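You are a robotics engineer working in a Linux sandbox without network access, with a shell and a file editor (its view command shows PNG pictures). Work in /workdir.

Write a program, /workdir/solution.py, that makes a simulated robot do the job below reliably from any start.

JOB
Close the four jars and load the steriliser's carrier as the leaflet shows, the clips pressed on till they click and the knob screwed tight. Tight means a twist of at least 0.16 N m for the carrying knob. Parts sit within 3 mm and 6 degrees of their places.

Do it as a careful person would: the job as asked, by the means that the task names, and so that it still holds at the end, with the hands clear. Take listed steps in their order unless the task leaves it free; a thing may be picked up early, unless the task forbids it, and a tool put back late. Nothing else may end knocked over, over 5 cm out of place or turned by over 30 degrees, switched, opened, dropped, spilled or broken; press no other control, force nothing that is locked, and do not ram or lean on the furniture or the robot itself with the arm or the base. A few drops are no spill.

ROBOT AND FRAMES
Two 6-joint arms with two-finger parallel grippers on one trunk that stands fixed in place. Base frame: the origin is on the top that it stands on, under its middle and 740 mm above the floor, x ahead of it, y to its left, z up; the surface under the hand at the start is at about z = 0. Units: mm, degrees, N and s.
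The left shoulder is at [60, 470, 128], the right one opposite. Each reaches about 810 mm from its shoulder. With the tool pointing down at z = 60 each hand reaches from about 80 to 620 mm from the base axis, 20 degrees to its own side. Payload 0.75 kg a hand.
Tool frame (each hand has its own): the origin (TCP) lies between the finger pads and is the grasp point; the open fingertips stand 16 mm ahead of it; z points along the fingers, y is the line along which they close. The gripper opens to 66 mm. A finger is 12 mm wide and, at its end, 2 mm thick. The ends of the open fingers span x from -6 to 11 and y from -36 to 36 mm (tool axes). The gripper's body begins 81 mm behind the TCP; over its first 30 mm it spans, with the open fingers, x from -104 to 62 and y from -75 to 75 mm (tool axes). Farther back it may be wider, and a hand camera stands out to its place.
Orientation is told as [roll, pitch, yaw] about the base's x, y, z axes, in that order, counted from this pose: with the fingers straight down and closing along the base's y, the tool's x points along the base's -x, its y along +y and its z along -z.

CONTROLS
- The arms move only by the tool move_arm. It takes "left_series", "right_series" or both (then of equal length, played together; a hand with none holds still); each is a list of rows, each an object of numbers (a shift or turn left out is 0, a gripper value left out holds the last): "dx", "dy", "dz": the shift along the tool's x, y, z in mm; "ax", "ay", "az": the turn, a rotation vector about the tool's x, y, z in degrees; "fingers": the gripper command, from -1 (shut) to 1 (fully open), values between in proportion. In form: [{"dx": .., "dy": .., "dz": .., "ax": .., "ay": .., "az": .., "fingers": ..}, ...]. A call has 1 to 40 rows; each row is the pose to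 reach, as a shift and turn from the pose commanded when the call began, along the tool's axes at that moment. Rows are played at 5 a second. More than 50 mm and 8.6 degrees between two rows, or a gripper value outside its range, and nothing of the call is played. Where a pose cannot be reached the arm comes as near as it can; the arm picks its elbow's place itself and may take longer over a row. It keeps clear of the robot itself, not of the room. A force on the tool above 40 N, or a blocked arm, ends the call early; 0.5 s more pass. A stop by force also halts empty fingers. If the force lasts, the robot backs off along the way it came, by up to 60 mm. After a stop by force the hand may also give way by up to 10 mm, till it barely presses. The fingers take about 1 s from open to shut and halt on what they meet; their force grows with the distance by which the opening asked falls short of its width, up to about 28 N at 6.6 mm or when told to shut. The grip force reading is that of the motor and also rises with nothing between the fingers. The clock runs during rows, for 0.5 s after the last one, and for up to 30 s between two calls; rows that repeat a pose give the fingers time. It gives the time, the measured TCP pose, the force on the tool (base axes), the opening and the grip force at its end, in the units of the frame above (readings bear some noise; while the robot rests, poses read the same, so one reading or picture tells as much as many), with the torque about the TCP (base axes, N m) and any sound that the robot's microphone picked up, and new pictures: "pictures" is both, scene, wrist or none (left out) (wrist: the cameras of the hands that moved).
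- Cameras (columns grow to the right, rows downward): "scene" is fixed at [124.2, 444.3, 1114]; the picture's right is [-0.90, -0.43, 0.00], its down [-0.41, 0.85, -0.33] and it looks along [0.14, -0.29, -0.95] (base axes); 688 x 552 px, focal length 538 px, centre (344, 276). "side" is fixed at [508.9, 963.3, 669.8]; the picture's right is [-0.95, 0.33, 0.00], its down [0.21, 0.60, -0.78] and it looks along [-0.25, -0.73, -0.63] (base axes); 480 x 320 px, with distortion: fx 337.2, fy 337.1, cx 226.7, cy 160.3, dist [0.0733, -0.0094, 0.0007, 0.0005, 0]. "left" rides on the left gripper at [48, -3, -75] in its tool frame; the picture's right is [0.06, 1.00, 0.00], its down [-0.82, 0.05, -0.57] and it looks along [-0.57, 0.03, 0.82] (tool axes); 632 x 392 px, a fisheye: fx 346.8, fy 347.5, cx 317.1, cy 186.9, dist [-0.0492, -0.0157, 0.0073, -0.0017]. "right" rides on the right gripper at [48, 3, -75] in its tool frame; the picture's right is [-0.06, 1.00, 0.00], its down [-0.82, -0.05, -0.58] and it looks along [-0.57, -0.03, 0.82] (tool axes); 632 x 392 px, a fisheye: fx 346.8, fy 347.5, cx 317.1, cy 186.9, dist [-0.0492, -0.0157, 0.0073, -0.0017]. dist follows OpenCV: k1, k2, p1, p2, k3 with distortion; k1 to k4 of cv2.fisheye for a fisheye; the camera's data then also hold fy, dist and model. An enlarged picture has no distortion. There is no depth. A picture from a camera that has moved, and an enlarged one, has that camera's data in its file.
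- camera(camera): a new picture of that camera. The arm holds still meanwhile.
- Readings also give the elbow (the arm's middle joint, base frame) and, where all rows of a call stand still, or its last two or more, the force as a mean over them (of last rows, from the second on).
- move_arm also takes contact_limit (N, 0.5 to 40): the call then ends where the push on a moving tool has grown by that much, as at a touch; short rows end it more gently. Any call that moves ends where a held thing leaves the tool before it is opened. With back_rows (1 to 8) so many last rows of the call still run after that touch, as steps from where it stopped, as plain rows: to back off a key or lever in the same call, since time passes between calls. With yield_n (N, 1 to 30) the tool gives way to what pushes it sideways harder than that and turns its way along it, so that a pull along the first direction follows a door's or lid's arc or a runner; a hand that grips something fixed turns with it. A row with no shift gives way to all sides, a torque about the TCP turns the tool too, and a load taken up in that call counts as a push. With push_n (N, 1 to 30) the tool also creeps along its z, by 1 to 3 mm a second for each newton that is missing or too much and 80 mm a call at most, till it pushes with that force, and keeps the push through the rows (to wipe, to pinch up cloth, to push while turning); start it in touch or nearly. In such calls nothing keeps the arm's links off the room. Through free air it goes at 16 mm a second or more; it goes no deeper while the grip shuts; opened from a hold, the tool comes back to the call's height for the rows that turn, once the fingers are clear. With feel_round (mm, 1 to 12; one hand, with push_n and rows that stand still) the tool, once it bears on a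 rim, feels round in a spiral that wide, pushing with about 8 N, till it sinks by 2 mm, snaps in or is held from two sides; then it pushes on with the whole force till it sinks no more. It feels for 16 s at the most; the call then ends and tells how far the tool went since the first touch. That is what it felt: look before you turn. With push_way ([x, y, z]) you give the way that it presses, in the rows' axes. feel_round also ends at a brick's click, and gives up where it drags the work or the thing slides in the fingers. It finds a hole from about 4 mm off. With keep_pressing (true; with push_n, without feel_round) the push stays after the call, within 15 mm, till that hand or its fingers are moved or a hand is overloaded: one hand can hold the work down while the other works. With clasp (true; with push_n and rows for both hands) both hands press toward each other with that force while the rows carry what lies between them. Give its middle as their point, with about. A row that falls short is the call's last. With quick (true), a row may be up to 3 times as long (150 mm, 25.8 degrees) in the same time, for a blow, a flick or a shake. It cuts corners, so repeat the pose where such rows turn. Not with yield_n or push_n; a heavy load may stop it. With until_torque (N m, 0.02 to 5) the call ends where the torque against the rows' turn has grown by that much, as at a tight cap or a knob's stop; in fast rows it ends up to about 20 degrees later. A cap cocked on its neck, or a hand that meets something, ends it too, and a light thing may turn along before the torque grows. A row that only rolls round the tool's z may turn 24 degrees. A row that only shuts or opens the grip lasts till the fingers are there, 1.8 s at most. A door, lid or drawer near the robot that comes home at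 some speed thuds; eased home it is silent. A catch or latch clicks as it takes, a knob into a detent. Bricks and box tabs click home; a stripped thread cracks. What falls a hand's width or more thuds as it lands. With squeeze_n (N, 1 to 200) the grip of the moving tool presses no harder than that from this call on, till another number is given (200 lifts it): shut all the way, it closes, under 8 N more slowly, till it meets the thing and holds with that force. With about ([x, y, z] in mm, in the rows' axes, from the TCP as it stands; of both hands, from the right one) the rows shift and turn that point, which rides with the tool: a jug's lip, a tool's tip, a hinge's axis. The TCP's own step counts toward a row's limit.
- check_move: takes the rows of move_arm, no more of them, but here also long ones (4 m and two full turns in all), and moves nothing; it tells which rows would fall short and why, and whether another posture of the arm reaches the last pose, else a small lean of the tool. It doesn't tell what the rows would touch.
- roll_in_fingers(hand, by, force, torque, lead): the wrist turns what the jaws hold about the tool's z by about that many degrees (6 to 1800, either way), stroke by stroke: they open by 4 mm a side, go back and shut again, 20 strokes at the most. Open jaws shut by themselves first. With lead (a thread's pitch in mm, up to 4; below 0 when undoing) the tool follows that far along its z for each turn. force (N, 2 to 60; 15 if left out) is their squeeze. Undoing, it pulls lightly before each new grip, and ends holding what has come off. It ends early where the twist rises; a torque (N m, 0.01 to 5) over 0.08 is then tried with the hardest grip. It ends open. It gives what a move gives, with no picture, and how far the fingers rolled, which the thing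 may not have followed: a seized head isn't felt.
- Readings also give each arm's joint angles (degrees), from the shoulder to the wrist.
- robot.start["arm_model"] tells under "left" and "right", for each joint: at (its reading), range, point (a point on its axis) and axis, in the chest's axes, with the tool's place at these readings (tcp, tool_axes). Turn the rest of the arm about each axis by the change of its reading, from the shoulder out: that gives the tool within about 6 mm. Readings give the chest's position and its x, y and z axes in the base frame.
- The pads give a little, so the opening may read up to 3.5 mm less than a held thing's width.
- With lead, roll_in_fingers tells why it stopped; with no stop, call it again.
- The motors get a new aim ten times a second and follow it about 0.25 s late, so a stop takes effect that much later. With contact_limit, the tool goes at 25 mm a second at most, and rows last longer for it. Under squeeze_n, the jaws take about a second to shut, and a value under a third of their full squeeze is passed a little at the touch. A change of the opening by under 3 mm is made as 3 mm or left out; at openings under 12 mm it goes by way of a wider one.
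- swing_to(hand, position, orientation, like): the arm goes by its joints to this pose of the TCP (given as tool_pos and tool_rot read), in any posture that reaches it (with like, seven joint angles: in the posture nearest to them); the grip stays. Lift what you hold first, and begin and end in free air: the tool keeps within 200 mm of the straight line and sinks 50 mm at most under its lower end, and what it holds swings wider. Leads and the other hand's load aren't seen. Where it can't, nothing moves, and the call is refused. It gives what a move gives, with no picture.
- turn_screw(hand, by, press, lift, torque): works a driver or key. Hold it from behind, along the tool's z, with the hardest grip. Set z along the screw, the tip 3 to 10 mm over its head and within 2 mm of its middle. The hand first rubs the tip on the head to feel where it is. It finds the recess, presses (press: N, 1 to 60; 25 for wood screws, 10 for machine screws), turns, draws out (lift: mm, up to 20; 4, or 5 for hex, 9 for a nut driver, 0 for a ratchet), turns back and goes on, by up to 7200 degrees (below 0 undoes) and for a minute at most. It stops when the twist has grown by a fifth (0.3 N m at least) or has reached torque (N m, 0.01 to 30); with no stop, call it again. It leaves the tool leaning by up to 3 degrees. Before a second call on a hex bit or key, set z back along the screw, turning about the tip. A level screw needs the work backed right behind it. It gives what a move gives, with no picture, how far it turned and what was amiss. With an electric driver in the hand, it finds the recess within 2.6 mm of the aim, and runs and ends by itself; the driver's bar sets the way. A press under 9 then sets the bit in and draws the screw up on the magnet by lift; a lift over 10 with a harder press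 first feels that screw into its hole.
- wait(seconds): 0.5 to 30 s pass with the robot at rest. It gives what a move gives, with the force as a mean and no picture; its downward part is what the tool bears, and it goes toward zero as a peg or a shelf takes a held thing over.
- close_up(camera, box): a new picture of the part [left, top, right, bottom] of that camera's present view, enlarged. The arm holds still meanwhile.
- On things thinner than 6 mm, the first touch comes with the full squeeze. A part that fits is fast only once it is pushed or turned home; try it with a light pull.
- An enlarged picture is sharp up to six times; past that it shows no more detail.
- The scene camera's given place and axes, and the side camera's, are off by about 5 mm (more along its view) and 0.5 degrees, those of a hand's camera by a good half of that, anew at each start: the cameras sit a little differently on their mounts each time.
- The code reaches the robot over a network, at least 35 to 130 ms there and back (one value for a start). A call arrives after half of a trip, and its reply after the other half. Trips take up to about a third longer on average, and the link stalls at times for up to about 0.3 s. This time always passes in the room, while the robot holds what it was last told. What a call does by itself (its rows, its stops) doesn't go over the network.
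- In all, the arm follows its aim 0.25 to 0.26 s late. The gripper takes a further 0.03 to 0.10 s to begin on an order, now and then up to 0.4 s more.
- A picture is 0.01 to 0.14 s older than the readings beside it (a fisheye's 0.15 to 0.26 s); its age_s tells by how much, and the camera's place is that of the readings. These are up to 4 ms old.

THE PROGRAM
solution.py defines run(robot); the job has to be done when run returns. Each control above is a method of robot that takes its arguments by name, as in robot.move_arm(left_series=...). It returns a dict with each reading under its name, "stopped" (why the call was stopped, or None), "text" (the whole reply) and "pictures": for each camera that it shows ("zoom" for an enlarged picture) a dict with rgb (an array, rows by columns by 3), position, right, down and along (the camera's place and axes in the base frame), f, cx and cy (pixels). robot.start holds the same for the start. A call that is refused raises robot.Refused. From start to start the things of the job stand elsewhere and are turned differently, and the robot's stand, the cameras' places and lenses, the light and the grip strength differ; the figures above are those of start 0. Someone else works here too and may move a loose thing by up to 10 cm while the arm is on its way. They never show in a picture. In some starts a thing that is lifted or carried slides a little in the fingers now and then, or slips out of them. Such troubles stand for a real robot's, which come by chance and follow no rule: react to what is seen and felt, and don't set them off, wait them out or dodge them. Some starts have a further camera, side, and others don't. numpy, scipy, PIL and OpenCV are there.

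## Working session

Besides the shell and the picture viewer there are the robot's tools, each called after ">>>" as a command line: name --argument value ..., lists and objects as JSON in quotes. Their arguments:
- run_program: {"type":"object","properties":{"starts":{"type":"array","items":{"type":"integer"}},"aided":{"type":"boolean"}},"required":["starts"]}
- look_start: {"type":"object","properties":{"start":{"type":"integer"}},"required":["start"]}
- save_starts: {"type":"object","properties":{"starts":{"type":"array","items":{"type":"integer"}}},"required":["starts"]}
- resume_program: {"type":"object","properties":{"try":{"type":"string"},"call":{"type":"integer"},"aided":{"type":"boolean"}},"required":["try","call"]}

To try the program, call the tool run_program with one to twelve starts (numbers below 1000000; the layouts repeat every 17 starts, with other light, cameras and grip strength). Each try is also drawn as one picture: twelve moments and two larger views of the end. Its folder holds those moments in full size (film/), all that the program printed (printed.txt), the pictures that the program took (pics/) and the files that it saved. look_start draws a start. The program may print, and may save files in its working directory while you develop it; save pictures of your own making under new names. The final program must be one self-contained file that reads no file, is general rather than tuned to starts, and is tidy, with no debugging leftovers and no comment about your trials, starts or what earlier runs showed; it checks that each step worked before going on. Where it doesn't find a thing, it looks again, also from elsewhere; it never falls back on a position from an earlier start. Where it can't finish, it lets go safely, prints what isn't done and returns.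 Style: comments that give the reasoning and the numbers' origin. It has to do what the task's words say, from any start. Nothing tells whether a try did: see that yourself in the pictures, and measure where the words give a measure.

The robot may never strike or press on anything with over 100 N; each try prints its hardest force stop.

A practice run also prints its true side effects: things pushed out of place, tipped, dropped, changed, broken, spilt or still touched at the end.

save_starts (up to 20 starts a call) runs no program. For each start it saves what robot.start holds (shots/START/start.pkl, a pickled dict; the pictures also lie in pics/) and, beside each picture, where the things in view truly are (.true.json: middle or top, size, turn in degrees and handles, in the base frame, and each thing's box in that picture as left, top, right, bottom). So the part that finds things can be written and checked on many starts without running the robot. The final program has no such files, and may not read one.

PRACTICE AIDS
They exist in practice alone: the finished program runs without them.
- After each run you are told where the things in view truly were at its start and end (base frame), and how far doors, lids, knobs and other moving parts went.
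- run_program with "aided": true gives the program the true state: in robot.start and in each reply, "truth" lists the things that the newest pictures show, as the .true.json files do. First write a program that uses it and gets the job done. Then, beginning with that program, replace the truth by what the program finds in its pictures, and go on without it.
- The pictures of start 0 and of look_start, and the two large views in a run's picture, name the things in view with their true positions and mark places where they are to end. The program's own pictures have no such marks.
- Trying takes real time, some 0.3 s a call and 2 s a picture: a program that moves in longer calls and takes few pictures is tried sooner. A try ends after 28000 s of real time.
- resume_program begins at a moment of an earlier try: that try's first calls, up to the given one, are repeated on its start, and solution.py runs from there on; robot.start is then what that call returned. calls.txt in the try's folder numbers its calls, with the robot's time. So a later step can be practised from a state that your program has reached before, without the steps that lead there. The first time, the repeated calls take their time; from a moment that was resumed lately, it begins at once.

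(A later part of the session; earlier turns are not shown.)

```bash
cd /workdir; cat src/g_find.py src/h_bench.py
```

```text
# ---------------------------------------------------------------------------------------------
# Finding things anywhere on the table
# ---------------------------------------------------------------------------------------------
# Colour proposes places, and the fit of the edges decides. Colours are first balanced so that the
# table has this one, which takes out each camera's cast and brightness.
TABLE_COLOUR = np.array([122.0, 138.0, 144.0])
PLAN_STEP = 2.0
PLAN_X, PLAN_Y = np.arange(-60, 860, PLAN_STEP), np.arange(-780, 780, PLAN_STEP)


def close_to(values, wanted, width):
    return np.exp(-0.5 * ((values - wanted) / width) ** 2)


def has_hue(wanted, width):
    def cue(colours):
        hue, saturation, _ = cv2.split(cv2.cvtColor(colours, cv2.COLOR_RGB2HSV))
        return close_to(wrap(hue - wanted), 0, width) * np.clip((saturation - 0.12) / 0.3, 0, 1)
    return cue


def has_tint(red, blue, width):
    """For pale things: red and blue are given as parts of green."""
    def cue(colours):
        r, g, b = cv2.split(colours + 4)
        return close_to(r / g, red, width) * close_to(b / g, blue, width)
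    return cue


def is_bright(colours):
    return np.clip((brightness(colours) - 148) / 25, 0, 1)


def is_dark(colours):
    return np.clip((100 - colours.mean(-1)) / 35, 0, 1)


def is_rough(colours):
    """Bare steel mirrors the table's colour, and shows only by its glints and shadows."""
    smooth = cv2.medianBlur(colours.clip(0, 255).astype(np.uint8), 21)
    return np.clip(length(colours - smooth) / 30 - 0.3, 0, 1)


class Kind:
    """What the things of one sort look like, and how they may rest on the table.

    cue rates colours, and patch is the ring (inner radius, outer radius, height) that it fills.
    rests are pairs of a pose over that patch's middle and the turns that look different there.
    A thing counts as seen when its cue and its edges reach the two numbers in enough.
    """

    def __init__(self, name, count, shape, cue, patch, rests, enough, spread=12, step=2):
        self.name, self.count, self.shape, self.cue, self.patch = name, count, shape, cue, patch
        self.rests, self.enough, self.spread, self.step = rests, enough, spread, step
        self.points = np.vstack([[0, 0, 0], shape.edges[:, POINT]])


UPRIGHT = (np.eye(4), [0])
ANY_TURN = np.arange(0, 360, 8)
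# The flange is wider than the body, so a jar on its side lifts its mouth by 2 degrees.
JAR_ON_SIDE = (shift(0, 0, 27.2) @ turn("y", 87.8) @ shift(0, 0, -40), ANY_TURN)
CLIP_ON_SIDE = (shift(0, 0, 7) @ turn("x", 90) @ shift(0, 0, 6), ANY_TURN)
CLIP_ON_LEGS = (shift(0, 0, 23.4), ANY_TURN[ANY_TURN < 180])
WOOD = has_hue(33, 12)

LEAFLET = Kind("leaflet", 1, LEAFLET_SHAPE, is_bright, (0, 210, 60),
               [(shift(-70), np.arange(-15, 16, 3))], (0.1, 0.4), spread=112, step=8)
CARRIER = Kind("carrier", 1, CARRIER_SHAPE, has_tint(1.02, 0.98, 0.05), (0, 105, 16),
               [(np.eye(4), np.arange(0, 90, 3))], (0.3, 0.5))
STAND = Kind("stand", 1, stand_shape(), WOOD, (0, 40, 25), [(np.eye(4), np.arange(0, 90, 6))], (0.6, 0.6))
SEAL = Kind("seal", 4, seal_shape(), has_hue(16, 9), (22, 29, 20), [(shift(0, 0, 16), ANY_TURN)], (0.35, 0.6))
RACK = Kind("rack", 1, RACK_SHAPE, WOOD, (0, 170, 6), [(np.eye(4), np.arange(0, 180, 4))], (0.06, 0.5),
            spread=96, step=8)
JARS = [Kind(name + " jar", 1, JAR_SHAPE, has_hue(hue, width), (0, 25, 45), [UPRIGHT, JAR_ON_SIDE], (0.25, 0.35))
        for name, hue, width in (("cherry", 358, 14), ("bean", 100, 22), ("mirabelle", 47, 10), ("damson", 275, 25))]
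LID = Kind("lid", 4, LID_SHAPE, has_tint(0.92, 0.95, 0.04), (0, 28, 12), [UPRIGHT], (0.25, 0.6))
KNOB = Kind("knob", 1, KNOB_SHAPE, is_dark, (0, 18, 28), [UPRIGHT], (0.6, 0.55))
THERMOMETER = Kind("thermometer", 1, THERMOMETER_SHAPE, has_hue(4, 12), (0, 9, 185), [(shift(0, 0, 6), [0])],
                   (0.4, 0.5))
CLIP = Kind("clip", 4, clip_shape(), is_rough, (0, 34, 7), [CLIP_ON_SIDE, CLIP_ON_LEGS], (0.19, 0.57))
# Big and plain things come first, since what they cover is left out when looking for the rest.
KINDS = [CARRIER, LEAFLET, STAND, SEAL, RACK, *JARS, LID, KNOB, THERMOMETER, CLIP]


class Thing:
    def __init__(self, kind, pose):
        self.kind, self.pose = kind, pose

    @property
    def points(self):
        return apply(self.pose, self.kind.points)

    @property
    def middle(self):
        return (self.points.min(0) + self.points.max(0)) / 2

    def shape_from(self, eye):
        end_on = abs(unit(eye - self.middle) @ self.pose[:3, 2]) > 0.75
        return FLANGE_SHAPE if self.kind in JARS and end_on else self.kind.shape

    def blocks(self):
        yaw, top = bearing(self.pose[:3, 0]), self.points[:, 2].max()
        if self.kind is CARRIER:
            (x, y, _), tube = apply(self.pose, [[0, 0, 0], [0, TUBE_Y, 0]])
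            return [block(x, y, RING_TOP, 107), block(x, y, WASHER_TOP, 9), block(x, y, STUD_TOP, 4),
                    block(*tube[:2], TUBE_TOP, 11.2)]
        if self.kind is LEAFLET:    # steps that cover its slope and its back leg
            return [block(*apply(self.pose, [[150 + front / 2, 0, 0]])[0, :2], (front + 15) * 1.73, 0,
                          (150 - front / 2, 212), yaw) for front in range(0, 150, 15)]
        if self.kind in (*JARS, LID, KNOB, THERMOMETER) and lean(self.pose) < 10:
            return [block(*self.middle[:2], top, np.ptp(self.points[:, 0]) / 2)]
        centre, size, angle = cv2.minAreaRect(self.points[:, :2].astype(np.float32))
        return [block(*centre, 16 if self.kind is RACK else top, 0, np.divide(size, 2), angle)]


def plan_view(view, height):
    """The balanced colours on a level plane, seen from above, and where the picture shows them."""
    def make():
        pixels = view.pixels(grid(PLAN_X, PLAN_Y, [height])).reshape(len(PLAN_X), len(PLAN_Y), 2)
        soft = view.layer("soft", lambda: cv2.GaussianBlur(view.colours, (0, 0), 1.0))
        colours, shown = cv2.remap(soft, pixels.astype(np.float32), None, cv2.INTER_LINEAR), view.shows(pixels)
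        middle = shown & (np.abs(PLAN_X - 330) < 280)[:, None] & (np.abs(PLAN_Y) < 580)
        bluer = colours[middle] if middle.any() else TABLE_COLOUR[None]
        bluer = bluer[bluer[:, 2] - bluer[:, 0] >= np.median(bluer[:, 2] - bluer[:, 0])]
        return (colours * TABLE_COLOUR / np.median(bluer, 0)).astype(np.float32), shown, pixels
    return view.layer(("plan", height), make)


def off_table(view):
    """For each place of the plan, how far it lies beyond the table's edge; below 0 on the table."""
    def make():
        colours, shown, _ = plan_view(view, 0)
        bare = shown & (has_tint(0.887, 1.042, 0.05)(colours) > 0.3) & (colours[..., 1] > 80)
        wide = cv2.morphologyEx(bare.astype(np.uint8), cv2.MORPH_OPEN, np.ones((13, 13)))
        outline = np.zeros_like(wide)
        if wide.any():
            cv2.fillConvexPoly(outline, cv2.convexHull(cv2.findNonZero(wide)), 1)
        beyond = PLAN_STEP * (ndimage.distance_transform_edt(1 - outline) - ndimage.distance_transform_edt(outline))
        robot = np.min([beside(PLAN_X[:, None], PLAN_Y, part) for part in ROBOT_BLOCKS], 0)
        return np.where(robot > 5, beyond, np.inf)
    return view.layer("table", make)


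def search(kind, view, others):
    """The things of this kind that the view may show beside the others, the surest first."""
    inner, outer, height = kind.patch
    colours, _, pixels = plan_view(view, height)
    cover = view.at(view.pose)
    for other in others:
        if (kind, other.kind) not in ((SEAL, RACK), (RACK, SEAL), (THERMOMETER, STAND), (STAND, THERMOMETER)):
            cover.hide(other.points, 4 * view.scale(other.pose))
    span = np.arange(-(outer + 20) // PLAN_STEP, (outer + 20) // PLAN_STEP + 1) * PLAN_STEP
    radius = np.hypot(span[:, None], span)
    patch = (radius >= inner) & (radius <= outer)
    round_it = (radius < inner - 6) | (np.abs(radius - outer - 12) < 6)
    # A tall thing may lean out over the edge, while the floor's pattern would pass for low ones.
    cue, free = kind.cue(colours).astype(np.float32), cover.shows(pixels) & (off_table(view) < min(20, 3 * height - 30))
    rating = (cv2.filter2D(cue * free, -1, patch / patch.sum())
              - cv2.filter2D(cue * free, -1, round_it / round_it.sum())) * free
    peaks = np.argwhere((rating == ndimage.maximum_filter(rating, outer)) & (rating > kind.enough[0]))
    found = []
    for i, j in peaks[np.argsort(-rating[tuple(peaks.T)])][:3 * kind.count]:
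        fits = [locate(kind.shape, cover, shift(PLAN_X[i], PLAN_Y[j]) @ turn("z", turns) @ rest,
                       [3 * kind.step, 3 * kind.step, 6, 0.4, 0.4, 10], kind.spread, kind.step)
                for rest, turns in kind.rests]
        best = np.argmax([fit.score + 0.08 * (fit is fits[0]) for fit in fits])
        # Its height is better known from how it rests than from its size in the picture.
        fit, sight = fits[best], fits[best].pose[:3, 3] - view.eye
        thing = Thing(kind, shift(*(sight * (kind.rests[best][0][2, 3] - fit.pose[2, 3]) / sight[2])) @ fit.pose)
        thing.sureness = fit.score + 0.3 * rating[i, j]
        thing.cue, thing.score, thing.seen = rating[i, j], fit.score, fit.seen  # DEV
        thing.sure = fit.score > kind.enough[1] and fit.seen > 0.45
        found.append(thing)
    view.layers = {"table": off_table(view)}      # the others are large, and few are needed twice
    found.sort(key=lambda thing: (not thing.sure, -thing.sureness))
    return [thing for i, thing in enumerate(found)
            if all(length(thing.middle - better.middle) > 25 for better in found[:i])]


# ---------------------------------------------------------------------------------------------
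# What stands where, and where the arms truly are
# ---------------------------------------------------------------------------------------------

OPEN_HAND = hand_balls(FULL_OPENING)
FOLDED = [-35, 112, 0, 103, 0]      # shoulder to wrist, with the fingertips 260 mm above the table
FAR_WALL = block(1000, 0, 2000, 0, (150, 2000))


def levelled(pose):
    """The pose set upright on the table."""
    return shift(*pose[:2, 3]) @ turn("z", bearing(pose[:3, 0]))


def viewpoints(arm, point, distances, slants, blocks):
    """The postures from which the hand camera sees the point, just beyond the fingertips."""
    around, slant, roll, distance = grid(np.arange(0, 360, 30), slants, np.arange(0, 360, 45), distances).T
    cameras = (shift(*point) @ turn("z", around) @ turn("y", slant) @ turn("z", roll)
               @ shift(0, 0, distance) @ turn("x", 169))
    postures = arm.solve(cameras @ inverse(arm.mount))
    postures = postures[arm.allows(postures) & (np.abs(postures[:, 3]) < 70) & (postures[:, 4] > 25)]
    return postures[arm_clearance(arm, postures, OPEN_HAND, blocks) > 30]


class Calibration:
    """Finds an arm's errors from hand pictures of its own fingers and of the empty carrier."""

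    VIEWS = 9
    MODEL_ERROR = [0.25, 0.25, 0.25, 0.05, 0.05, 0.05]  # what the chain leaves unexplained

    def __init__(self, arm, carrier):
        self.arm, self.carrier = arm, carrier
        self.doubt = np.diag(arm.SPREAD)    # its columns are the ways in which the errors may be off
        self.fingers = None

    @staticmethod
    def sighting(view, fit, floor):
        """A fit as the camera sees it, and the matrix that turns a miss into standard deviations."""
        axes = np.kron(np.eye(2), view.pose[:3, :3])
        covariance = np.linalg.inv(axes.T @ fit.weight @ axes + 1e-4 * np.eye(6)) + np.diag(np.square(floor))
        return inverse(view.pose) @ fit.pose, np.linalg.cholesky(np.linalg.inv(covariance)).T

    def best_postures(self, blocks):
        """Pick, one by one, the views that tell the most about the errors."""
        arm = self.arm
        postures = viewpoints(arm, self.carrier[:3, 3] + [0, 0, 30], [260, 330], [10, 25, 40], blocks)
        seen = [inverse(arm.camera(postures, arm.errors + 0.01 * way)) @ self.carrier for way in (0, *self.doubt)]
        slopes = np.stack([gap(pose, seen[0]) / 0.01 / self.MODEL_ERROR for pose in seen[1:]], -1)
        gains, known, chosen = np.swapaxes(slopes, 1, 2) @ slopes, np.eye(24), []
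        for _ in range(self.VIEWS):
            chosen.append(np.argmax(np.linalg.slogdet(known + gains)[1]))
            known = known + gains[chosen[-1]]
            gains[chosen[-1]] = 0
        return sorted(postures[chosen], key=lambda joints: joints[5])

    def see_fingers(self, views):
        arm = self.arm
        views = [view.at(arm.mount) for view in views]
        for view in views:
            view.hidden = np.zeros_like(view.hidden)
        fit = Fit(finger_shape(FULL_OPENING), views, np.eye(4), about(arm.mount[:3, 3], np.eye(4), arm.SPREAD[arm.MOUNT]),
                  widths=(25, 18, 12, 8, 6, 4, 3, 2, 1.5, 1.5))
        if fit.score < 0.6:
            raise Trouble(f"the {arm.side} camera does not make out its fingers")
        self.fingers = self.sighting(views[0], fit, [0.1] * 6)

    def see_carrier(self, joints, view):
        """The carrier as this view shows it, searched for wherever the errors may yet put it."""
        view = view.at(self.arm.camera(joints))
        errors = self.arm.errors + np.random.default_rng(0).normal(size=(80, 24)) @ self.doubt.T
        guesses = view.pose @ inverse(self.arm.camera(joints, errors)) @ self.carrier
        loose, across = [20, 20, 20, 3, 3, 3], view.pose[:3, :3]
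        fit = locate(CARRIER_SHAPE, view, guesses, loose, 12, 3, across)
        closer = [nudge(fit.pose, [*(depth * across[:, 2]), 0, 0, 0]) for depth in (0, -3, 3, -6, 6)]
        fit = locate(CARRIER_SHAPE, view, closer, loose, 4, 1, across, keep=2)
        log('cal',self.arm.side,round(fit.score,2),round(fit.seen,2))  # DEV
        return [(joints, *self.sighting(view, fit, self.MODEL_ERROR))] if fit.score > 0.74 else []

    def solve(self, sightings):
        """Fit the errors to the sightings, and tell how many of these agree with the result."""
        arm = self.arm
        joints, seen, scales = map(np.array, zip(*sightings))

        def misses(amounts):
            errors = arm.USUAL + arm.SPREAD * amounts
            carrier = scales @ gap(inverse(arm.camera(joints, errors)) @ self.carrier, seen)[..., None]
            fingers = self.fingers[1] @ gap(inverse(nudge(arm.mount, errors[arm.MOUNT])), self.fingers[0])
            return np.concatenate([carrier.ravel(), fingers, amounts])

        result = optimize.least_squares(misses, (arm.errors - arm.USUAL) / arm.SPREAD, loss="soft_l1", f_scale=2)
        arm.errors = arm.USUAL + arm.SPREAD * result.x
        self.doubt = arm.SPREAD[:, None] * np.linalg.cholesky(np.linalg.inv(result.jac.T @ result.jac))
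        log('cal miss',length(result.fun[:-30].reshape(-1, 6)))  # DEV
        return np.sum(length(result.fun[:-30].reshape(-1, 6)) < 8)

    def run(self, blocks):
        arm, shots, sightings = self.arm, [], []
        outline = apply(self.carrier, np.vstack([grid([-88, 88], [-88, 88], [0]), [0, 0, STUD_TOP]]))
        for posture in self.best_postures(blocks):
            arm.go(route(arm, posture, OPEN_HAND, blocks))
            shots.append((arm.joints, arm.picture(outline, 35)))
        self.see_fingers([arm.lens] + [view for _, view in shots[::2]])
        for shot in shots:
            sightings += self.see_carrier(*shot)
            if sightings:
                self.solve(sightings)
        # The first views were searched with little to go by, so all are looked at once more.
        sightings = [sighting for shot in shots for sighting in self.see_carrier(*shot)]
        if len(sightings) < 7 or self.solve(sightings) < 7:
            raise Trouble(f"the {arm.side} camera's views of the carrier do not agree")


class Bench:
    """The arms, the scene camera and all that is known about the things on the table."""

    def __init__(self, robot):
        self.robot = robot
        self.arms = [Arm(robot, "left"), Arm(robot, "right")]
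        self.scene = View(robot.start["pictures"]["scene"])
        self.things = []
        self.parked = set()

    def all(self, *kinds):
        return [thing for thing in self.things if thing.kind in kinds]

    def blocks(self, *leave_out):
        # Until everything has been found, anything as tall as the thermometer may stand anywhere.
        unknown = [] if self.all(THERMOMETER) and self.all(LEAFLET) else [block(400, 0, 195, 0, (300, 700))]
        return [*ROBOT_BLOCKS, FAR_WALL, *unknown,
                *(part for thing in self.things if thing not in leave_out for part in thing.blocks())]

    # ----- clearing the view

    def park(self, arm, waist=90):
        """Fold the arm over its foot and swing it aside, out of the other's way and the camera's."""
        waist = np.copysign(waist, SHOULDERS[arm.side][1, 3])
        if arm not in self.parked:
            arm.go(route(arm, np.array([arm.joints[0], *FOLDED]), OPEN_HAND, self.blocks()))
        if abs(arm.joints[0] - waist) > 5:
            arm.go([[arm.joints[0], *FOLDED], [waist, *FOLDED]])
        self.parked.add(arm)

    def stand_back(self, arm):
        """Swing the arm behind the table, where it hides the least from the scene camera."""
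        self.park(arm, 155)
        arm.go([[arm.joints[0], -15, 100, 0, 95, 0]])

    def use(self, arm):
        """Only one arm works at a time, so that the two never meet."""
        for other in set(self.arms) - self.parked - {arm}:
            self.park(other)
        if arm in self.parked:
            arm.go([[arm.joints[0], *FOLDED], [0, *FOLDED]])
            self.parked.remove(arm)

    # ----- the scene camera

    def without_robot(self, view):
        view.hide(grid([-45, 45], [-45, 45], [0, 60]), 2)
        for arm in self.arms:
            upper, fore, tool = arm.links(arm.joints)
            for link, corners in ((SHOULDERS[arm.side], grid([-75, 75], [-75, 75], [-128, -40])),
                                  (SHOULDERS[arm.side] @ turn("z", 45), grid([-80, 80], [-80, 80], [-128])),
                                  (upper, grid([-25, 25], [-40, 40], [0, 300])),
                                  (upper, grid([-20, 90], [-50, 50], [265, 335])),
                                  (fore, grid([0, 300], [-25, 25], [-25, 25])),
                                  (tool, grid([-100, 55], [-25, 25], [-135, -80])),
                                  (tool, grid([-30, 30], [-70, 70], [-200, -60])),
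                                  (tool, grid([-15, 15], [-1, 1], [-60, 16]) * [1, arm.opening / 2 + 10, 1])):
                view.hide(apply(link, corners), 2)
        return view

    def close_up(self, points):
        box = self.scene.box_round(points, 8, self.scene.size[0] / self.scene.size[1])
        shot = self.robot.close_up(camera="scene", box=box)["pictures"]["zoom"]
        return self.without_robot(View(shot).at(self.scene.pose))

    def overview(self):
        """The scene picture three times enlarged, pieced together from nine close-ups."""
        whole = self.robot.camera(camera="scene")["pictures"]["scene"]
        (width, height), centre = self.scene.size, 3 * self.scene.centre
        canvas = np.zeros((3 * height, 3 * width, 3), np.uint8)
        for left, top in itertools.product(*(np.linspace(0, size * 2 // 3, 3, dtype=int) for size in (width, height))):
            box = [int(v) for v in (left, top, min(width, left + width // 3 + 1), top + height // 3)]
            tile = View(self.robot.close_up(camera="scene", box=box)["pictures"]["zoom"])
            # Each close-up has its own exposure, which would leave edges at the seams.
            gain = whole["rgb"][box[1]:box[3], box[0]:box[2]].mean() / tile.rgb.mean()
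            zoom = 3 * self.scene.focal[0] / tile.focal[0]
            cv2.warpAffine((tile.rgb * gain).clip(0, 255).astype(np.uint8),
                           np.column_stack([zoom * np.eye(2), centre - zoom * tile.centre]),
                           canvas.shape[1::-1], canvas, cv2.INTER_LINEAR, cv2.BORDER_TRANSPARENT)
        view = View(dict(whole, rgb=canvas, f=3 * self.scene.focal[0], fy=3 * self.scene.focal[1], cx=centre[0], cy=centre[1]))
        SAVE.setdefault('overviews',[]).append(pack(self.without_robot(view.at(self.scene.pose))))  # DEV
        return self.without_robot(view.at(self.scene.pose))

    def measure_carrier(self, rough):
        """The empty carrier's exact pose. Since it stands level, it also shows the scene camera's error."""
        view = self.close_up(rough.points)
        fit = locate(CARRIER_SHAPE, view, [nudge(rough.pose, [0, 0, z, 0, 0, yaw])
                                           for z in (0, -8, 8) for yaw in (0, -2, 2)], [8, 8, 10, 0.7, 0.7, 5], 4, 0.8)
        # Only the tube tells one quarter turn from another.
        fit = max((Fit(CARRIER_SHAPE, [view], fit.pose @ turn("z", quarter), [2, 2, 5, 0.5, 0.5, 2])
                   for quarter in (0, 90, 180, 270)), key=lambda fit: fit.score)
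        log('scene carrier',to_six(fit.pose),fit.score)  # DEV
        if fit.score < 0.7:
            raise Trouble("the carrier is not clearly seen")
        self.scene.pose = levelled(fit.pose) @ inverse(fit.pose) @ self.scene.pose
        return Thing(CARRIER, levelled(fit.pose))

    # ----- finding everything

    def missing(self):
        return [kind for kind in KINDS if len(self.all(kind)) < kind.count]

    def add_from(self, view):
        """Take up the missing things that the view shows, and tell where else they may be."""
        hints = []
        for kind in self.missing():
            found = search(kind, view, self.things)[:kind.count - len(self.all(kind))]
            log('  found',kind.name,['%s %.2f/%.2f'%(t.middle.round(),t.cue,t.score) for t in found])  # DEV
            self.things += [thing for thing in found if thing.sure]
            hints += [thing.middle for thing in found if not thing.sure]
        return hints

    def look_around(self, hints, unseen):
        """Search with the hand cameras: first at the hints, then where the scene camera saw least."""
        spots = grid([120, 330, 540], np.arange(-600, 601, 200), [0])
        blind = ndimage.uniform_filter(unseen.astype(float), 100)
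        blind = blind[np.searchsorted(PLAN_X, spots[:, 0]), np.searchsorted(PLAN_Y, spots[:, 1])]
        for spot in (*hints, *spots[np.argsort(-blind)]):
            if not self.missing():
                break
            arm = self.arms[int(spot[1] < 0)]
            postures = viewpoints(arm, spot, [330, 400], [0, 15, 30], self.blocks())
            if len(postures):
                self.use(arm)
                steepest = np.argmax(unit(arm.camera(postures)[:, :3, 3] - spot)[:, 2] - np.abs(postures[:, 5]) / 2000)
                arm.go(route(arm, postures[steepest], OPEN_HAND, self.blocks()))
                self.add_from(arm.picture())
                log('look_around',spot,[k.name for k in self.missing()])  # DEV

    def set_up(self):
        """Find the things and calibrate both arms."""
        for arm in self.arms:
            self.stand_back(arm)
        view = self.overview()
        rough = search(CARRIER, view, [])
        if not rough or not rough[0].sure:
            raise Trouble("the carrier is not seen")
        self.things = [self.measure_carrier(rough[0])]
        view = view.at(self.scene.pose)
        view.layers = {}
        hints = self.add_from(view)
        log('missing',[k.name for k in self.missing()])  # DEV
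        for arm in self.arms:
            self.use(arm)
            Calibration(arm, self.things[0].pose).run(self.blocks())
        self.look_around(hints, ~plan_view(view, 0)[1])
```

```bash
cd /workdir; cat src/i_plan.py src/j_hands.py src/k_job.py
```

```text
# ---------------------------------------------------------------------------------------------
# Ways to hold each thing, and which of them the arms can use
# ---------------------------------------------------------------------------------------------

UP = np.array([0.0, 0.0, 1.0])
TIP, TIP_HALF = np.array([3.25, 0.0, 16.0]), 5.0    # the middle and half width of the fingertips' edge


class Grip:
    """The tool's pose on a thing and the width that it meets there.

    Its cost is added to a plan's; some grips only serve to shift a thing, not to seat it. With
    others the fingers are in the way, and the thing has to drop the last millimetres.
    """

    def __init__(self, pose, width, cost=0.0, seats=True, drop=0.0):
        self.pose, self.width, self.cost, self.seats, self.drop = pose, width, cost, seats, drop
        self.opening = min(FULL_OPENING, width + 13)


def pinch(height, tilt, depth=0.0):
    """Fingers that close along y and reach depth beyond the point at this height on the z axis.

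    They lean by tilt; above 0 the camera is on the upper side.
    """
    return shift(0, 0, height) @ turn("y", 180 + tilt) @ shift(0, 0, depth) @ shift(*-TIP)


def pinch_above(floor, tilt):
    """A pinch for low things: the tip's lower corner is at floor, 3 mm beyond the z axis at most."""
    sin, cos = np.sin(np.radians(tilt)), np.cos(np.radians(tilt))
    return shift(-np.clip(tilt / 10, -2, 2) * cos, 0, floor + TIP_HALF * abs(sin)) @ pinch(0, tilt)


def seal_grips():
    """A ring squashes when it is gripped across, so it is taken by its tab or by its wall."""
    # The camera is on the ring's side of the tab, and the hand leans away from the ring if at all.
    grips = [Grip(shift(35.5 + tilt / 40) @ pinch_above(-0.5, tilt), 10) for tilt in (0, 10, 20, 30, 40)]
    # At the wall, the inner finger comes down on the jar's lip, which stands 4 mm above the seat.
    return grips + [Grip(turn("z", around) @ shift(25.85) @ turn("z", side) @ pinch_above(1.5, tilt), 5.5, 0.5, drop=2.5)
                    for around in range(30, 360, 30) for side in (90, -90) for tilt in (0, 15, -15, 30, -30)]


def clip_grips():
    sides = turn("z", [0, 180])     # the camera may be on either side
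    # By the ends of the block. At 45 degrees this one grip takes a lying clip and stands it up.
    grips = []
    for angle in (0, 20, 45, 60):
        sin, cos = np.sin(np.radians(angle)), np.cos(np.radians(angle))
        tip = shift(0, -min(angle / 22, 5.5 - TIP_HALF * cos), 3 + TIP_HALF * sin) @ turn("z", 90)
        grips += [Grip(tip @ side @ pinch(0, tilt), 26.2, 0.2, tilt >= -20)
                  for side, tilt in zip(sides, (angle, -angle))]
    tilts = (0, 15, -15, 30, -30, 42, -45)
    # Standing, by the sides of the block.
    grips += [Grip(pinch_above(2, tilt), 14) for tilt in tilts]
    # Lying, across the bar and the block, or by a leg where nothing else is in reach.
    lying = turn("x", -90)
    grips += [Grip(lying @ shift(0, -5.2) @ side @ pinch_above(-5, tilt), 10.4, 0, False)
              for side in sides for tilt in tilts]
    grips += [Grip(lying @ shift(x, 10) @ turn("z", 90) @ side @ pinch_above(-5, way * tilt), 3.5, 0.4, False)
              for x in (-31.5, 31.5) for side, way in zip(sides, (1, -1)) for tilt in (25, 42)]
    return grips


class Handling:
    """How a kind of thing is moved.

    turns are those about its z axis after which it is the same. It first meets its seat at the
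    height mouth above it, and may be set down on the way in the poses of rests.
    """

    def __init__(self, grips, turns, mouth, rests):
        self.grips, self.turns, self.mouth, self.rests = grips, turn("z", turns), mouth, rests
        self.lift = mouth + 10      # so far it is lifted straight out of a place


ROUND, TILTS = np.arange(0, 360, 15), (0, 10, -10, 20, -20, 30, -30, 40, -40)
YAWS = turn("z", np.arange(0, 360, 30))
JAR_HANDLING = Handling(
    # It hangs plumb from its flange. A lying jar is held at its middle, where its weight has no lever.
    [Grip(pinch(74.5, tilt, 10), 57.2) for tilt in TILTS]
    + [Grip(pinch(42, tilt, 10), 51.4, 0.3, False) for tilt in (45, -45, -60, 90, -90)],
    ROUND, RING_TOP - JAR_FOOT, [np.eye(4)])
HANDLING = {
    **{kind: JAR_HANDLING for kind in JARS},
    SEAL: Handling(seal_grips(), [0], 4, YAWS),
    # The tips stay above the underside of the rim, which comes to lie on the seal.
    LID: Handling([Grip(pinch_above(8, tilt), 57) for tilt in TILTS], ROUND, 7, [np.eye(4)]),
    CLIP: Handling(clip_grips(), [0, 180], 23.4, [*(YAWS @ CLIP_ON_SIDE[0]), *(YAWS[:6] @ CLIP_ON_LEGS[0])]),
    # The wrist's roll turns the knob, so the tool's axis runs through it and leans as little as it can.
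    KNOB: Handling([Grip(shift(0, 0, 23) @ turn("y", 180 + tilt), 35.4, min(abs(tilt) / 25, 0.8), abs(tilt) <= 20)
                    for tilt in (*TILTS, 3, -3, 6, -6, 15, -15, -52)], ROUND, STUD_TOP - WASHER_TOP, [np.eye(4)]),
    THERMOMETER: Handling([Grip(pinch(176, tilt, 6), 16.6, 0.3) for tilt in (0, 25, -25)]
                          + [Grip(pinch(150, tilt, 8), 14.6, 0.5 * (tilt < 0) - 0.3 * (tilt / 40) ** 2)
                             for tilt in (45, 60, 75, -45, -60, -75)], ROUND, TUBE_TOP - FLOOR, []),
}
BACK_OFF = shift(0, 0, -28)     # this far back along the fingers, the open hand is clear of any thing


def posture_cost(arm, tools):
    """How awkward these tool poses are for the arm. The risk of one more move counts as 1."""
    joints = arm.solve(tools)
    _, _, elbow, forearm, wrist, roll = np.moveaxis(joints, -1, 0)
    room = np.minimum(elbow - JOINT_LOW[2], np.min(np.minimum(joints - JOINT_LOW, JOINT_HIGH - joints), -1))
    cost = (0.3 * ((180 - lean(tools)) / 40) ** 2 + 0.4 * np.exp(-np.abs(room) / 6)
            + 0.15 * (forearm / 90) ** 2 + 0.04 * (roll / 160) ** 2 + 0.3 * np.exp(-np.abs(wrist - JOINT_LOW[4]) / 15))
    return np.where(room > 0, cost, np.inf)


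def stance_cost(arm, tools, opening, lift, blocks=None):
    """The cost of taking or leaving a thing with the tool at these poses, all of one grip."""
    cost = np.maximum(posture_cost(arm, tools), posture_cost(arm, shift(0, 0, lift) @ tools))
    able = np.isfinite(cost)
    if blocks is not None and able.any():
        # The fingertips may come right down to what the thing lies on, hence the 3 mm.
        passed = shift(0, 0, 3) @ np.array([tools[able], tools[able] @ BACK_OFF, shift(0, 0, lift) @ tools[able]])
        joints = arm.solve(passed)
        gaps = arm_clearance(arm, joints, hand_balls(opening), blocks, 20).min(0)
        crowding = 0.5 * np.exp(-arm_clearance(arm, joints[0], hand_balls(opening)[24:], blocks, 20).clip(0) / 6)
        cost[able] += np.where((gaps > 1.5) & arm.allows(joints[1]), crowding, np.inf)
    return cost


def grip_costs(arms, handling, poses, blocks=None):
    """For each of a thing's poses, each arm and each grip, the cost at the best of its turns."""
    return np.moveaxis([[stance_cost(arm, poses[:, None] @ handling.turns @ grip.pose, grip.opening,
                                     handling.lift, blocks).min(1) + grip.cost / 2
                         for grip in handling.grips] for arm in arms], 2, 0)


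def free_spots(blocks):
    """Places on the table with room for any of the things and the fingers, and how crowded they are."""
    spots = grid(np.arange(110, 540, 40), np.arange(-440, 441, 40), [0])
    room = beside(spots[:, :1], spots[:, 1:2], np.array(blocks).T).min(1)
    return spots[room > 55], 0.6 * np.exp(-(room[room > 55] - 55) / 25)


def plan(arms, thing, seat, blocks, seat_blocks):
    """The first move of the cheapest way to a seat: arm, grip, where to, and the whole way's cost.

    Where no one grip will do, the thing is set down on the table on the way, up to three times.
    Obstacles are checked only at those stops that the cheapest way comes to use.
    """
    handling = HANDLING[thing.kind]
    poses = np.array([thing.pose, seat])
    costs = np.vstack([grip_costs(arms, handling, pose[None], near) for pose, near in zip(poses, (blocks, seat_blocks))])
    costs[1] = 1.5 * costs[1] + [0 if grip.seats else np.inf for grip in handling.grips]
    checked, crowding = np.ones(2, bool), np.zeros(2)
    if np.min(costs[0] + costs[1]) > 1 and len(handling.rests):
        spots, crowded = free_spots(blocks)
        stops = (shift(*spots.T)[:, None] @ np.array(handling.rests)).reshape(-1, 4, 4)
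        poses, costs = np.vstack([poses, stops]), np.vstack([costs, grip_costs(arms, handling, stops) + 0.05])
        costs[2:] += np.tile(clear_of_table(handling), (len(spots), 1))[:, None]
        checked = np.append(checked, np.zeros(len(stops), bool))
        crowding = np.append(crowding, np.repeat(crowded, len(handling.rests)))
    while True:
        remaining = np.where(np.arange(len(poses)) == 1, 0, np.inf)
        for _ in range(4):
            onward = costs + (remaining + crowding)[:, None, None]
            totals = 1 + costs + onward.min(0)
            remaining = np.minimum(remaining, totals.min((1, 2)))
        if not np.isfinite(remaining[0]):
            raise Trouble(f"no arm can bring the {thing.kind.name} to its place")
        way, moves = [0], []
        while way[-1] != 1:
            moves.append(np.unravel_index(totals[way[-1]].argmin(), totals.shape[1:]))
            way.append(onward[:, moves[-1][0], moves[-1][1]].argmin())
        if checked[way].all():
            log('plan',[(arms[a].side,int(g),round(180-float(lean(poses[n]@handling.grips[g].pose))),poses[n][:2,3].round().tolist()) for (a,g),n in zip(moves,way[1:])],round(remaining[0],2),checked.sum())  # DEV
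            return arms[moves[0][0]], handling.grips[moves[0][1]], None if way[1] == 1 else poses[way[1]], remaining[0]
        costs[way[1:-1]] = grip_costs(arms, handling, poses[way[1:-1]], blocks)
        checked[way] = True


def clear_of_table(handling):
    """For each rest and grip, 0 if the hand stays above the table and else an endless cost."""
    tools = shift(0, 0, 3) @ np.array(handling.rests)[:, None] @ handling.turns
    return np.transpose([np.where(clearance(carried(tools @ grip.pose, hand_balls(grip.opening)), []).max(1) > 1.5,
                                  0, np.inf) for grip in handling.grips])


# ---------------------------------------------------------------------------------------------
# Taking things and putting them down
# ---------------------------------------------------------------------------------------------

def vantage(arm, tool, points, balls, blocks, mask):
    """The posture in free air, close to this tool pose, from which the camera best sees the points.

    mask is the camera's view with the fingers, and what they hold, marked as hidden.
    """
    aside, back, up = grid([0, 20, 45, 80], [0, 30, 55], [0, 15, 35, 60, 90, 120]).T
    tools = shift(0, 0, up) @ tool @ shift(aside, 0, -back)
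    postures, way = arm.solve(tools), length(tools[:, :3, 3] - tool[:3, 3])
    able = arm.allows(postures) & (arm_clearance(arm, postures, balls, blocks) > 14)
    if not able.any():
        raise Trouble(f"the {arm.side} hand has no room to look")
    local = apply(inverse(arm.camera(postures)), points)
    seen = mask.shows(mask.at(np.eye(4)).pixels(local), 12).mean(1)
    return postures[np.argmax(np.where(able, seen - way / 400, -np.inf))]


class Load:
    """A thing in a hand. held is its pose in the tool frame, width the opening that it left."""

    def __init__(self, arm, thing, grip, held):
        self.arm, self.thing, self.grip, self.held, self.width = arm, thing, grip, held, arm.opening
        self.handling = HANDLING[thing.kind]

    @property
    def pose(self):
        return self.arm.tool() @ self.held

    def balls(self):
        points = apply(self.held, self.thing.kind.points[::4])
        return np.vstack([hand_balls(self.width), np.column_stack([points, np.full(len(points), 2)])])

    def masked(self, view):
        """The view without the held thing; a seal hides only what lies behind its ring."""
        if self.thing.kind is SEAL:
            for part in turn("z", np.arange(0, 360, 20)):
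                view.hide(apply(self.pose @ part, grid([21.5, 29.5], [-5, 5], [0, 4])), 2)
            view.hide(apply(self.pose, grid([26, 40], [-6, 6], [0, 4])), 2)
        else:
            view.hide(apply(self.pose, self.thing.kind.points), 4)
        return view

    def look(self, spread, doubt):
        """Fit the thing in a picture of the hand. It may slide along the pads and swing on them."""
        arm, self.thing.pose = self.arm, self.pose
        view = arm.picture(self.thing.points, 40)
        shape = self.thing.shape_from(view.eye)
        view = view.at(inverse(arm.tool()) @ view.pose)
        pivot = TIP - [0, 0, 6]
        guesses = shift(*pivot) @ turn("y", doubt[4] * np.array([0, -1, 1, -2, 2])) @ shift(*-pivot) @ self.held
        fit = locate(shape, view, guesses, about(pivot, self.held, doubt), spread, 1, np.eye(3)[:, [0, 2, 1]],
                     centred=True)
        fit.change /= view.scale(self.held)
        log('in hand',self.thing.kind.name,gap(fit.pose,self.held),'score %.2f seen %.2f change %.2f'%(fit.score,fit.seen,fit.change));show(view,shape,fit.pose)  # DEV
        return fit

    def check(self):
        """See whether the thing has slipped. What the picture hardly shows is not taken up."""
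        fit = self.look(8, [3, 1, 3, 1.5, 4, 2])
        if fit.score < 0.4 or abs(self.arm.opening - self.width) > 4:
            raise Trouble(f"the {self.thing.kind.name} is no longer held as it was")
        if fit.change > 0.35:
            self.held = fit.pose


class Hands(Bench):
    """Moves one thing at a time, and measures it with the hand camera at every step."""

    def __init__(self, robot):
        super().__init__(robot)
        self.load = None

    def pillars(self, thing):
        """What may stand between a camera and the thing that it looks at."""
        return [(*jar.pose[:2, 3], 27, jar.points[:, 2].max()) for jar in self.all(*JARS)
                if lean(jar.pose) < 10 and length((jar.pose - thing.pose)[:2, 3]) > 20]

    def measure(self, arm, thing, spread, tilt=0.7):
        """The thing's pose within spread mm of where it is thought to be, or None if it is not there."""
        view = arm.picture(thing.points, 30 + 2 * spread)
        view = self.load.masked(view) if self.load else view
        shape, pillars = thing.shape_from(view.eye), self.pillars(thing)
        yaws = [0] if lean(thing.pose) < 10 and thing.kind not in (SEAL, CLIP, CARRIER) else [0, -spread / 2, spread / 2]
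        guesses = [nudge(thing.pose, [0, 0, z, 0, 0, yaw]) for z in (0, -2, 2) for yaw in yaws]
        pivot = apply(thing.pose, [shape.edges[:, POINT].mean(0)])[0]
        fit = locate(shape, view, guesses, about(pivot, thing.pose, [3, 3, 2, tilt, tilt, 4]),
                     spread, max(0.7, spread / 10), pillars=pillars)
        log('measure',thing.kind.name,'moved',gap(fit.pose,thing.pose),'score %.2f seen %.2f'%(fit.score,fit.seen));show(view,shape,fit.pose,pillars)  # DEV
        return fit.pose if fit.score > thing.kind.enough[1] and fit.seen > 0.2 else None

    def go_to(self, arm, posture):
        if self.load:
            arm.go(route(arm, posture, self.load.balls(), self.blocks(self.load.thing)))
        else:
            arm.go(route(arm, posture, hand_balls(arm.opening), self.blocks()))

    def look_at(self, arm, thing, tool, spread, tilt=0.7):
        """Measure a thing from close to this tool pose."""
        mask = arm.without_fingers(arm.lens, arm.opening)
        if self.load:
            posture = vantage(arm, tool, thing.points, self.load.balls(), self.blocks(self.load.thing),
                              self.load.masked(mask))
        else:
            posture = vantage(arm, tool, thing.points, hand_balls(arm.opening), self.blocks(), mask)
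        self.go_to(arm, posture)
        return self.measure(arm, thing, spread, tilt)

    @staticmethod
    def best_tool(arm, thing, pose, grip, blocks):
        """Of the turns after which the thing is the same, the tool pose that suits the arm best."""
        handling = HANDLING[thing.kind]
        tools = pose @ handling.turns @ grip.pose
        costs = stance_cost(arm, tools, grip.opening, handling.lift, blocks)
        if not np.isfinite(costs.min()):
            raise Trouble(f"the {arm.side} hand has no room at the {thing.kind.name}")
        return tools[costs.argmin()]

    def take(self, arm, thing, grip, blocks):
        """Grip the thing and lift it out of its place."""
        self.use(arm)
        arm.set_fingers(grip.opening)
        tool = self.best_tool(arm, thing, thing.pose, grip, blocks)
        thing.pose = tool @ inverse(grip.pose)
        pose = self.look_at(arm, thing, tool, 14)
        if pose is None:
            raise Lost(thing)
        thing.pose = pose
        tool = pose @ grip.pose
        self.go_to(arm, arm.solve(tool @ BACK_OFF))
        arm.settle(tool, TIP, -tool[:3, 2], (1.2, 1.2, 1.3))
        arm.set_fingers(0)
        held = inverse(arm.tool()) @ thing.pose
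        log('gripped',arm.opening,arm.reply[arm.side+'_finger_force'],'off',to_six(held@grip.pose))  # DEV
        load = self.load = Load(arm, thing, grip, held)
        # The closing fingers centre the thing, and square it to their pads.
        fit = load.look(2, [1, 2, 1, 0.7, 0.7, 3])
        if abs(arm.opening - grip.width) > 6 or fit.score < 0.4:
            raise Trouble(f"the {thing.kind.name} was missed")
        load.held = fit.pose
        arm.go(arm.line(shift(0, 0, load.handling.lift) @ arm.tool()), pace=10)

    def carry(self, place, blocks, host=None):
        """Bring the load to just above its place. Tells the tool's pose for it at the place.

        Where the load is to sit on a host, that is measured from the same posture, so that what
        errors the arm has left cancel out.
        """
        load, arm = self.load, self.load.arm
        lift = shift(0, 0, load.handling.lift)
        place = self.best_tool(arm, load.thing, place, load.grip, blocks) @ inverse(load.grip.pose)
        if host is None:
            self.go_to(arm, arm.solve(lift @ place @ inverse(load.held)))
        else:
            pose = self.look_at(arm, host, lift @ place @ inverse(load.held), 4)
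            if pose is None:
                raise Lost(host)
            place = shift(*apply(pose @ inverse(host.pose), [place[:3, 3]])[0] - place[:3, 3]) @ place
            host.pose[:2, 3] = pose[:2, 3]
        load.check()
        tool = place @ inverse(load.held)
        self.go_to(arm, arm.solve(lift @ tool))
        return tool

    def lower(self, tool, mouth, to=-1.5):
        """Lower the load through the mouth of its place; tells how far above the place it stopped."""
        arm, foot = self.load.arm, self.load.held[:3, 3]
        arm.settle(shift(0, 0, mouth + 3) @ tool, foot, UP, (0.6, 0.6, 2.0))
        for height in np.linspace(mouth + 3, to, int((mouth + 3 - to) / 10) + 2)[1:]:
            stopped = arm.advance(shift(0, 0, height) @ tool)
            log('  down',round(height,1),arm.miss(tool, foot),arm.reply[arm.side+'_wrist_force'],arm.reply['stopped'],[l for l in arm.reply['text'].splitlines() if 'sound' in l.lower()])  # DEV
            if stopped or arm.miss(tool, foot)[2] > height + 7:
                break
        return arm.miss(tool, foot)[2]

    def let_go(self):
        load, arm, self.load = self.load, self.load.arm, None
        load.thing.pose = load.pose
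        arm.set_fingers(load.grip.opening)
        arm.go(arm.line(arm.tool() @ BACK_OFF), pace=10)


# ---------------------------------------------------------------------------------------------
# The job
# ---------------------------------------------------------------------------------------------

class Seat:
    """A place for one thing, given in the carrier's frame. In a stack it is centred on the seat below."""

    def __init__(self, kind, local, below=None):
        self.kind, self.local, self.below, self.thing = kind, local, below, None

    @property
    def stack(self):
        return [self.below.thing, *self.below.stack] if self.below else []

    def pose(self, carrier):
        pose = carrier.pose @ self.local
        if self.below:
            pose[:2, 3] = self.below.thing.pose[:2, 3]
        return pose


def leaflet_steps():
    """The leaflet's steps in their order, each a list of seats that may be filled in any order.

    Its view from above, with the tube at the top, gives each jar's ring and each seal's tab, and
    has all clips lie crosswise.
    """
    stacks = []
    for jar, ring, tab in zip(JARS, (135, 45, 225, 315), (135, 45, 45, 135)):
        foot, stack = turn("z", ring) @ shift(RING_RADIUS, 0, JAR_FOOT) @ turn("z", -ring), [None]
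        for kind, height, yaw in ((jar, 0, 0), (SEAL, 77, tab), (LID, 74.1, 0), (CLIP, 91.1, 0)):
            stack.append(Seat(kind, foot @ shift(0, 0, height) @ turn("z", yaw), stack[-1]))
        stacks.append(stack[1:])
    return [*map(list, zip(*stacks)), [Seat(KNOB, shift(0, 0, WASHER_TOP))], [Seat(THERMOMETER, shift(0, TUBE_Y, FLOOR))]]


class Job(Hands):
    def __init__(self, robot):
        super().__init__(robot)
        self.steps = leaflet_steps()

    @property
    def carrier(self):
        return self.all(CARRIER)[0]

    def loose(self, kind):
        seated = [seat.thing for step in self.steps for seat in step]
        return [thing for thing in self.all(kind) if thing not in seated]

    def choose(self, seats):
        """The next thing and its seat: as few things as possible should have to change hands."""
        things = list(dict.fromkeys(thing for seat in seats for thing in self.loose(seat.kind)))
        handling = HANDLING[seats[0].kind]
        at_things = grip_costs(self.arms, handling, np.array([thing.pose for thing in things]))
        at_seats = grip_costs(self.arms, handling, np.array([seat.pose(self.carrier) for seat in seats]))
        costs = np.minimum(at_things[:, None] + 1.5 * at_seats, 4).min(3)
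        costs += np.array([[1e3 * (thing.kind is not seat.kind) for seat in seats] for thing in things])[..., None]
        pairs = zip(*optimize.linear_sum_assignment(costs.min(2)))
        i, j = min(pairs, key=lambda pair: np.min(costs[pair] + [arm in self.parked for arm in self.arms]))
        return things[i], seats[j]

    def bring(self, thing, seat):
        """Take the thing to just above its seat, by way of the table where it needs another grip."""
        for _ in range(6):
            here, there = self.blocks(thing), self.blocks(thing, *seat.stack)
            arm, grip, stop, _ = plan(self.arms, thing, seat.pose(self.carrier), here, there)
            self.take(arm, thing, grip, here)
            if stop is None:
                hosts = [host for host in seat.stack if host.kind is not LID] + [self.carrier]
                return self.carry(seat.pose(self.carrier), there, hosts[0])
            self.lower(self.carry(stop, here), 0)
            self.let_go()
        raise Trouble(f"the {thing.kind.name} does not get to its place")

    def fill(self, thing, seat):
        tool = self.bring(thing, seat)
        arm = self.load.arm
        self.cur=(tool,seat);snap(self)  # DEV
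        self.lower(tool, self.load.handling.mouth, self.load.grip.drop - 1.5)
        self.let_go()
        pose = self.look_at(arm, thing, tool, 4, 2)
        if pose is not None:
            thing.pose = pose
        seat.thing = thing
        log('PLACED',thing.kind.name,'off',to_six(inverse(seat.pose(self.carrier))@thing.pose));truth(thing.kind.name,thing.middle);snap(self)  # DEV
```

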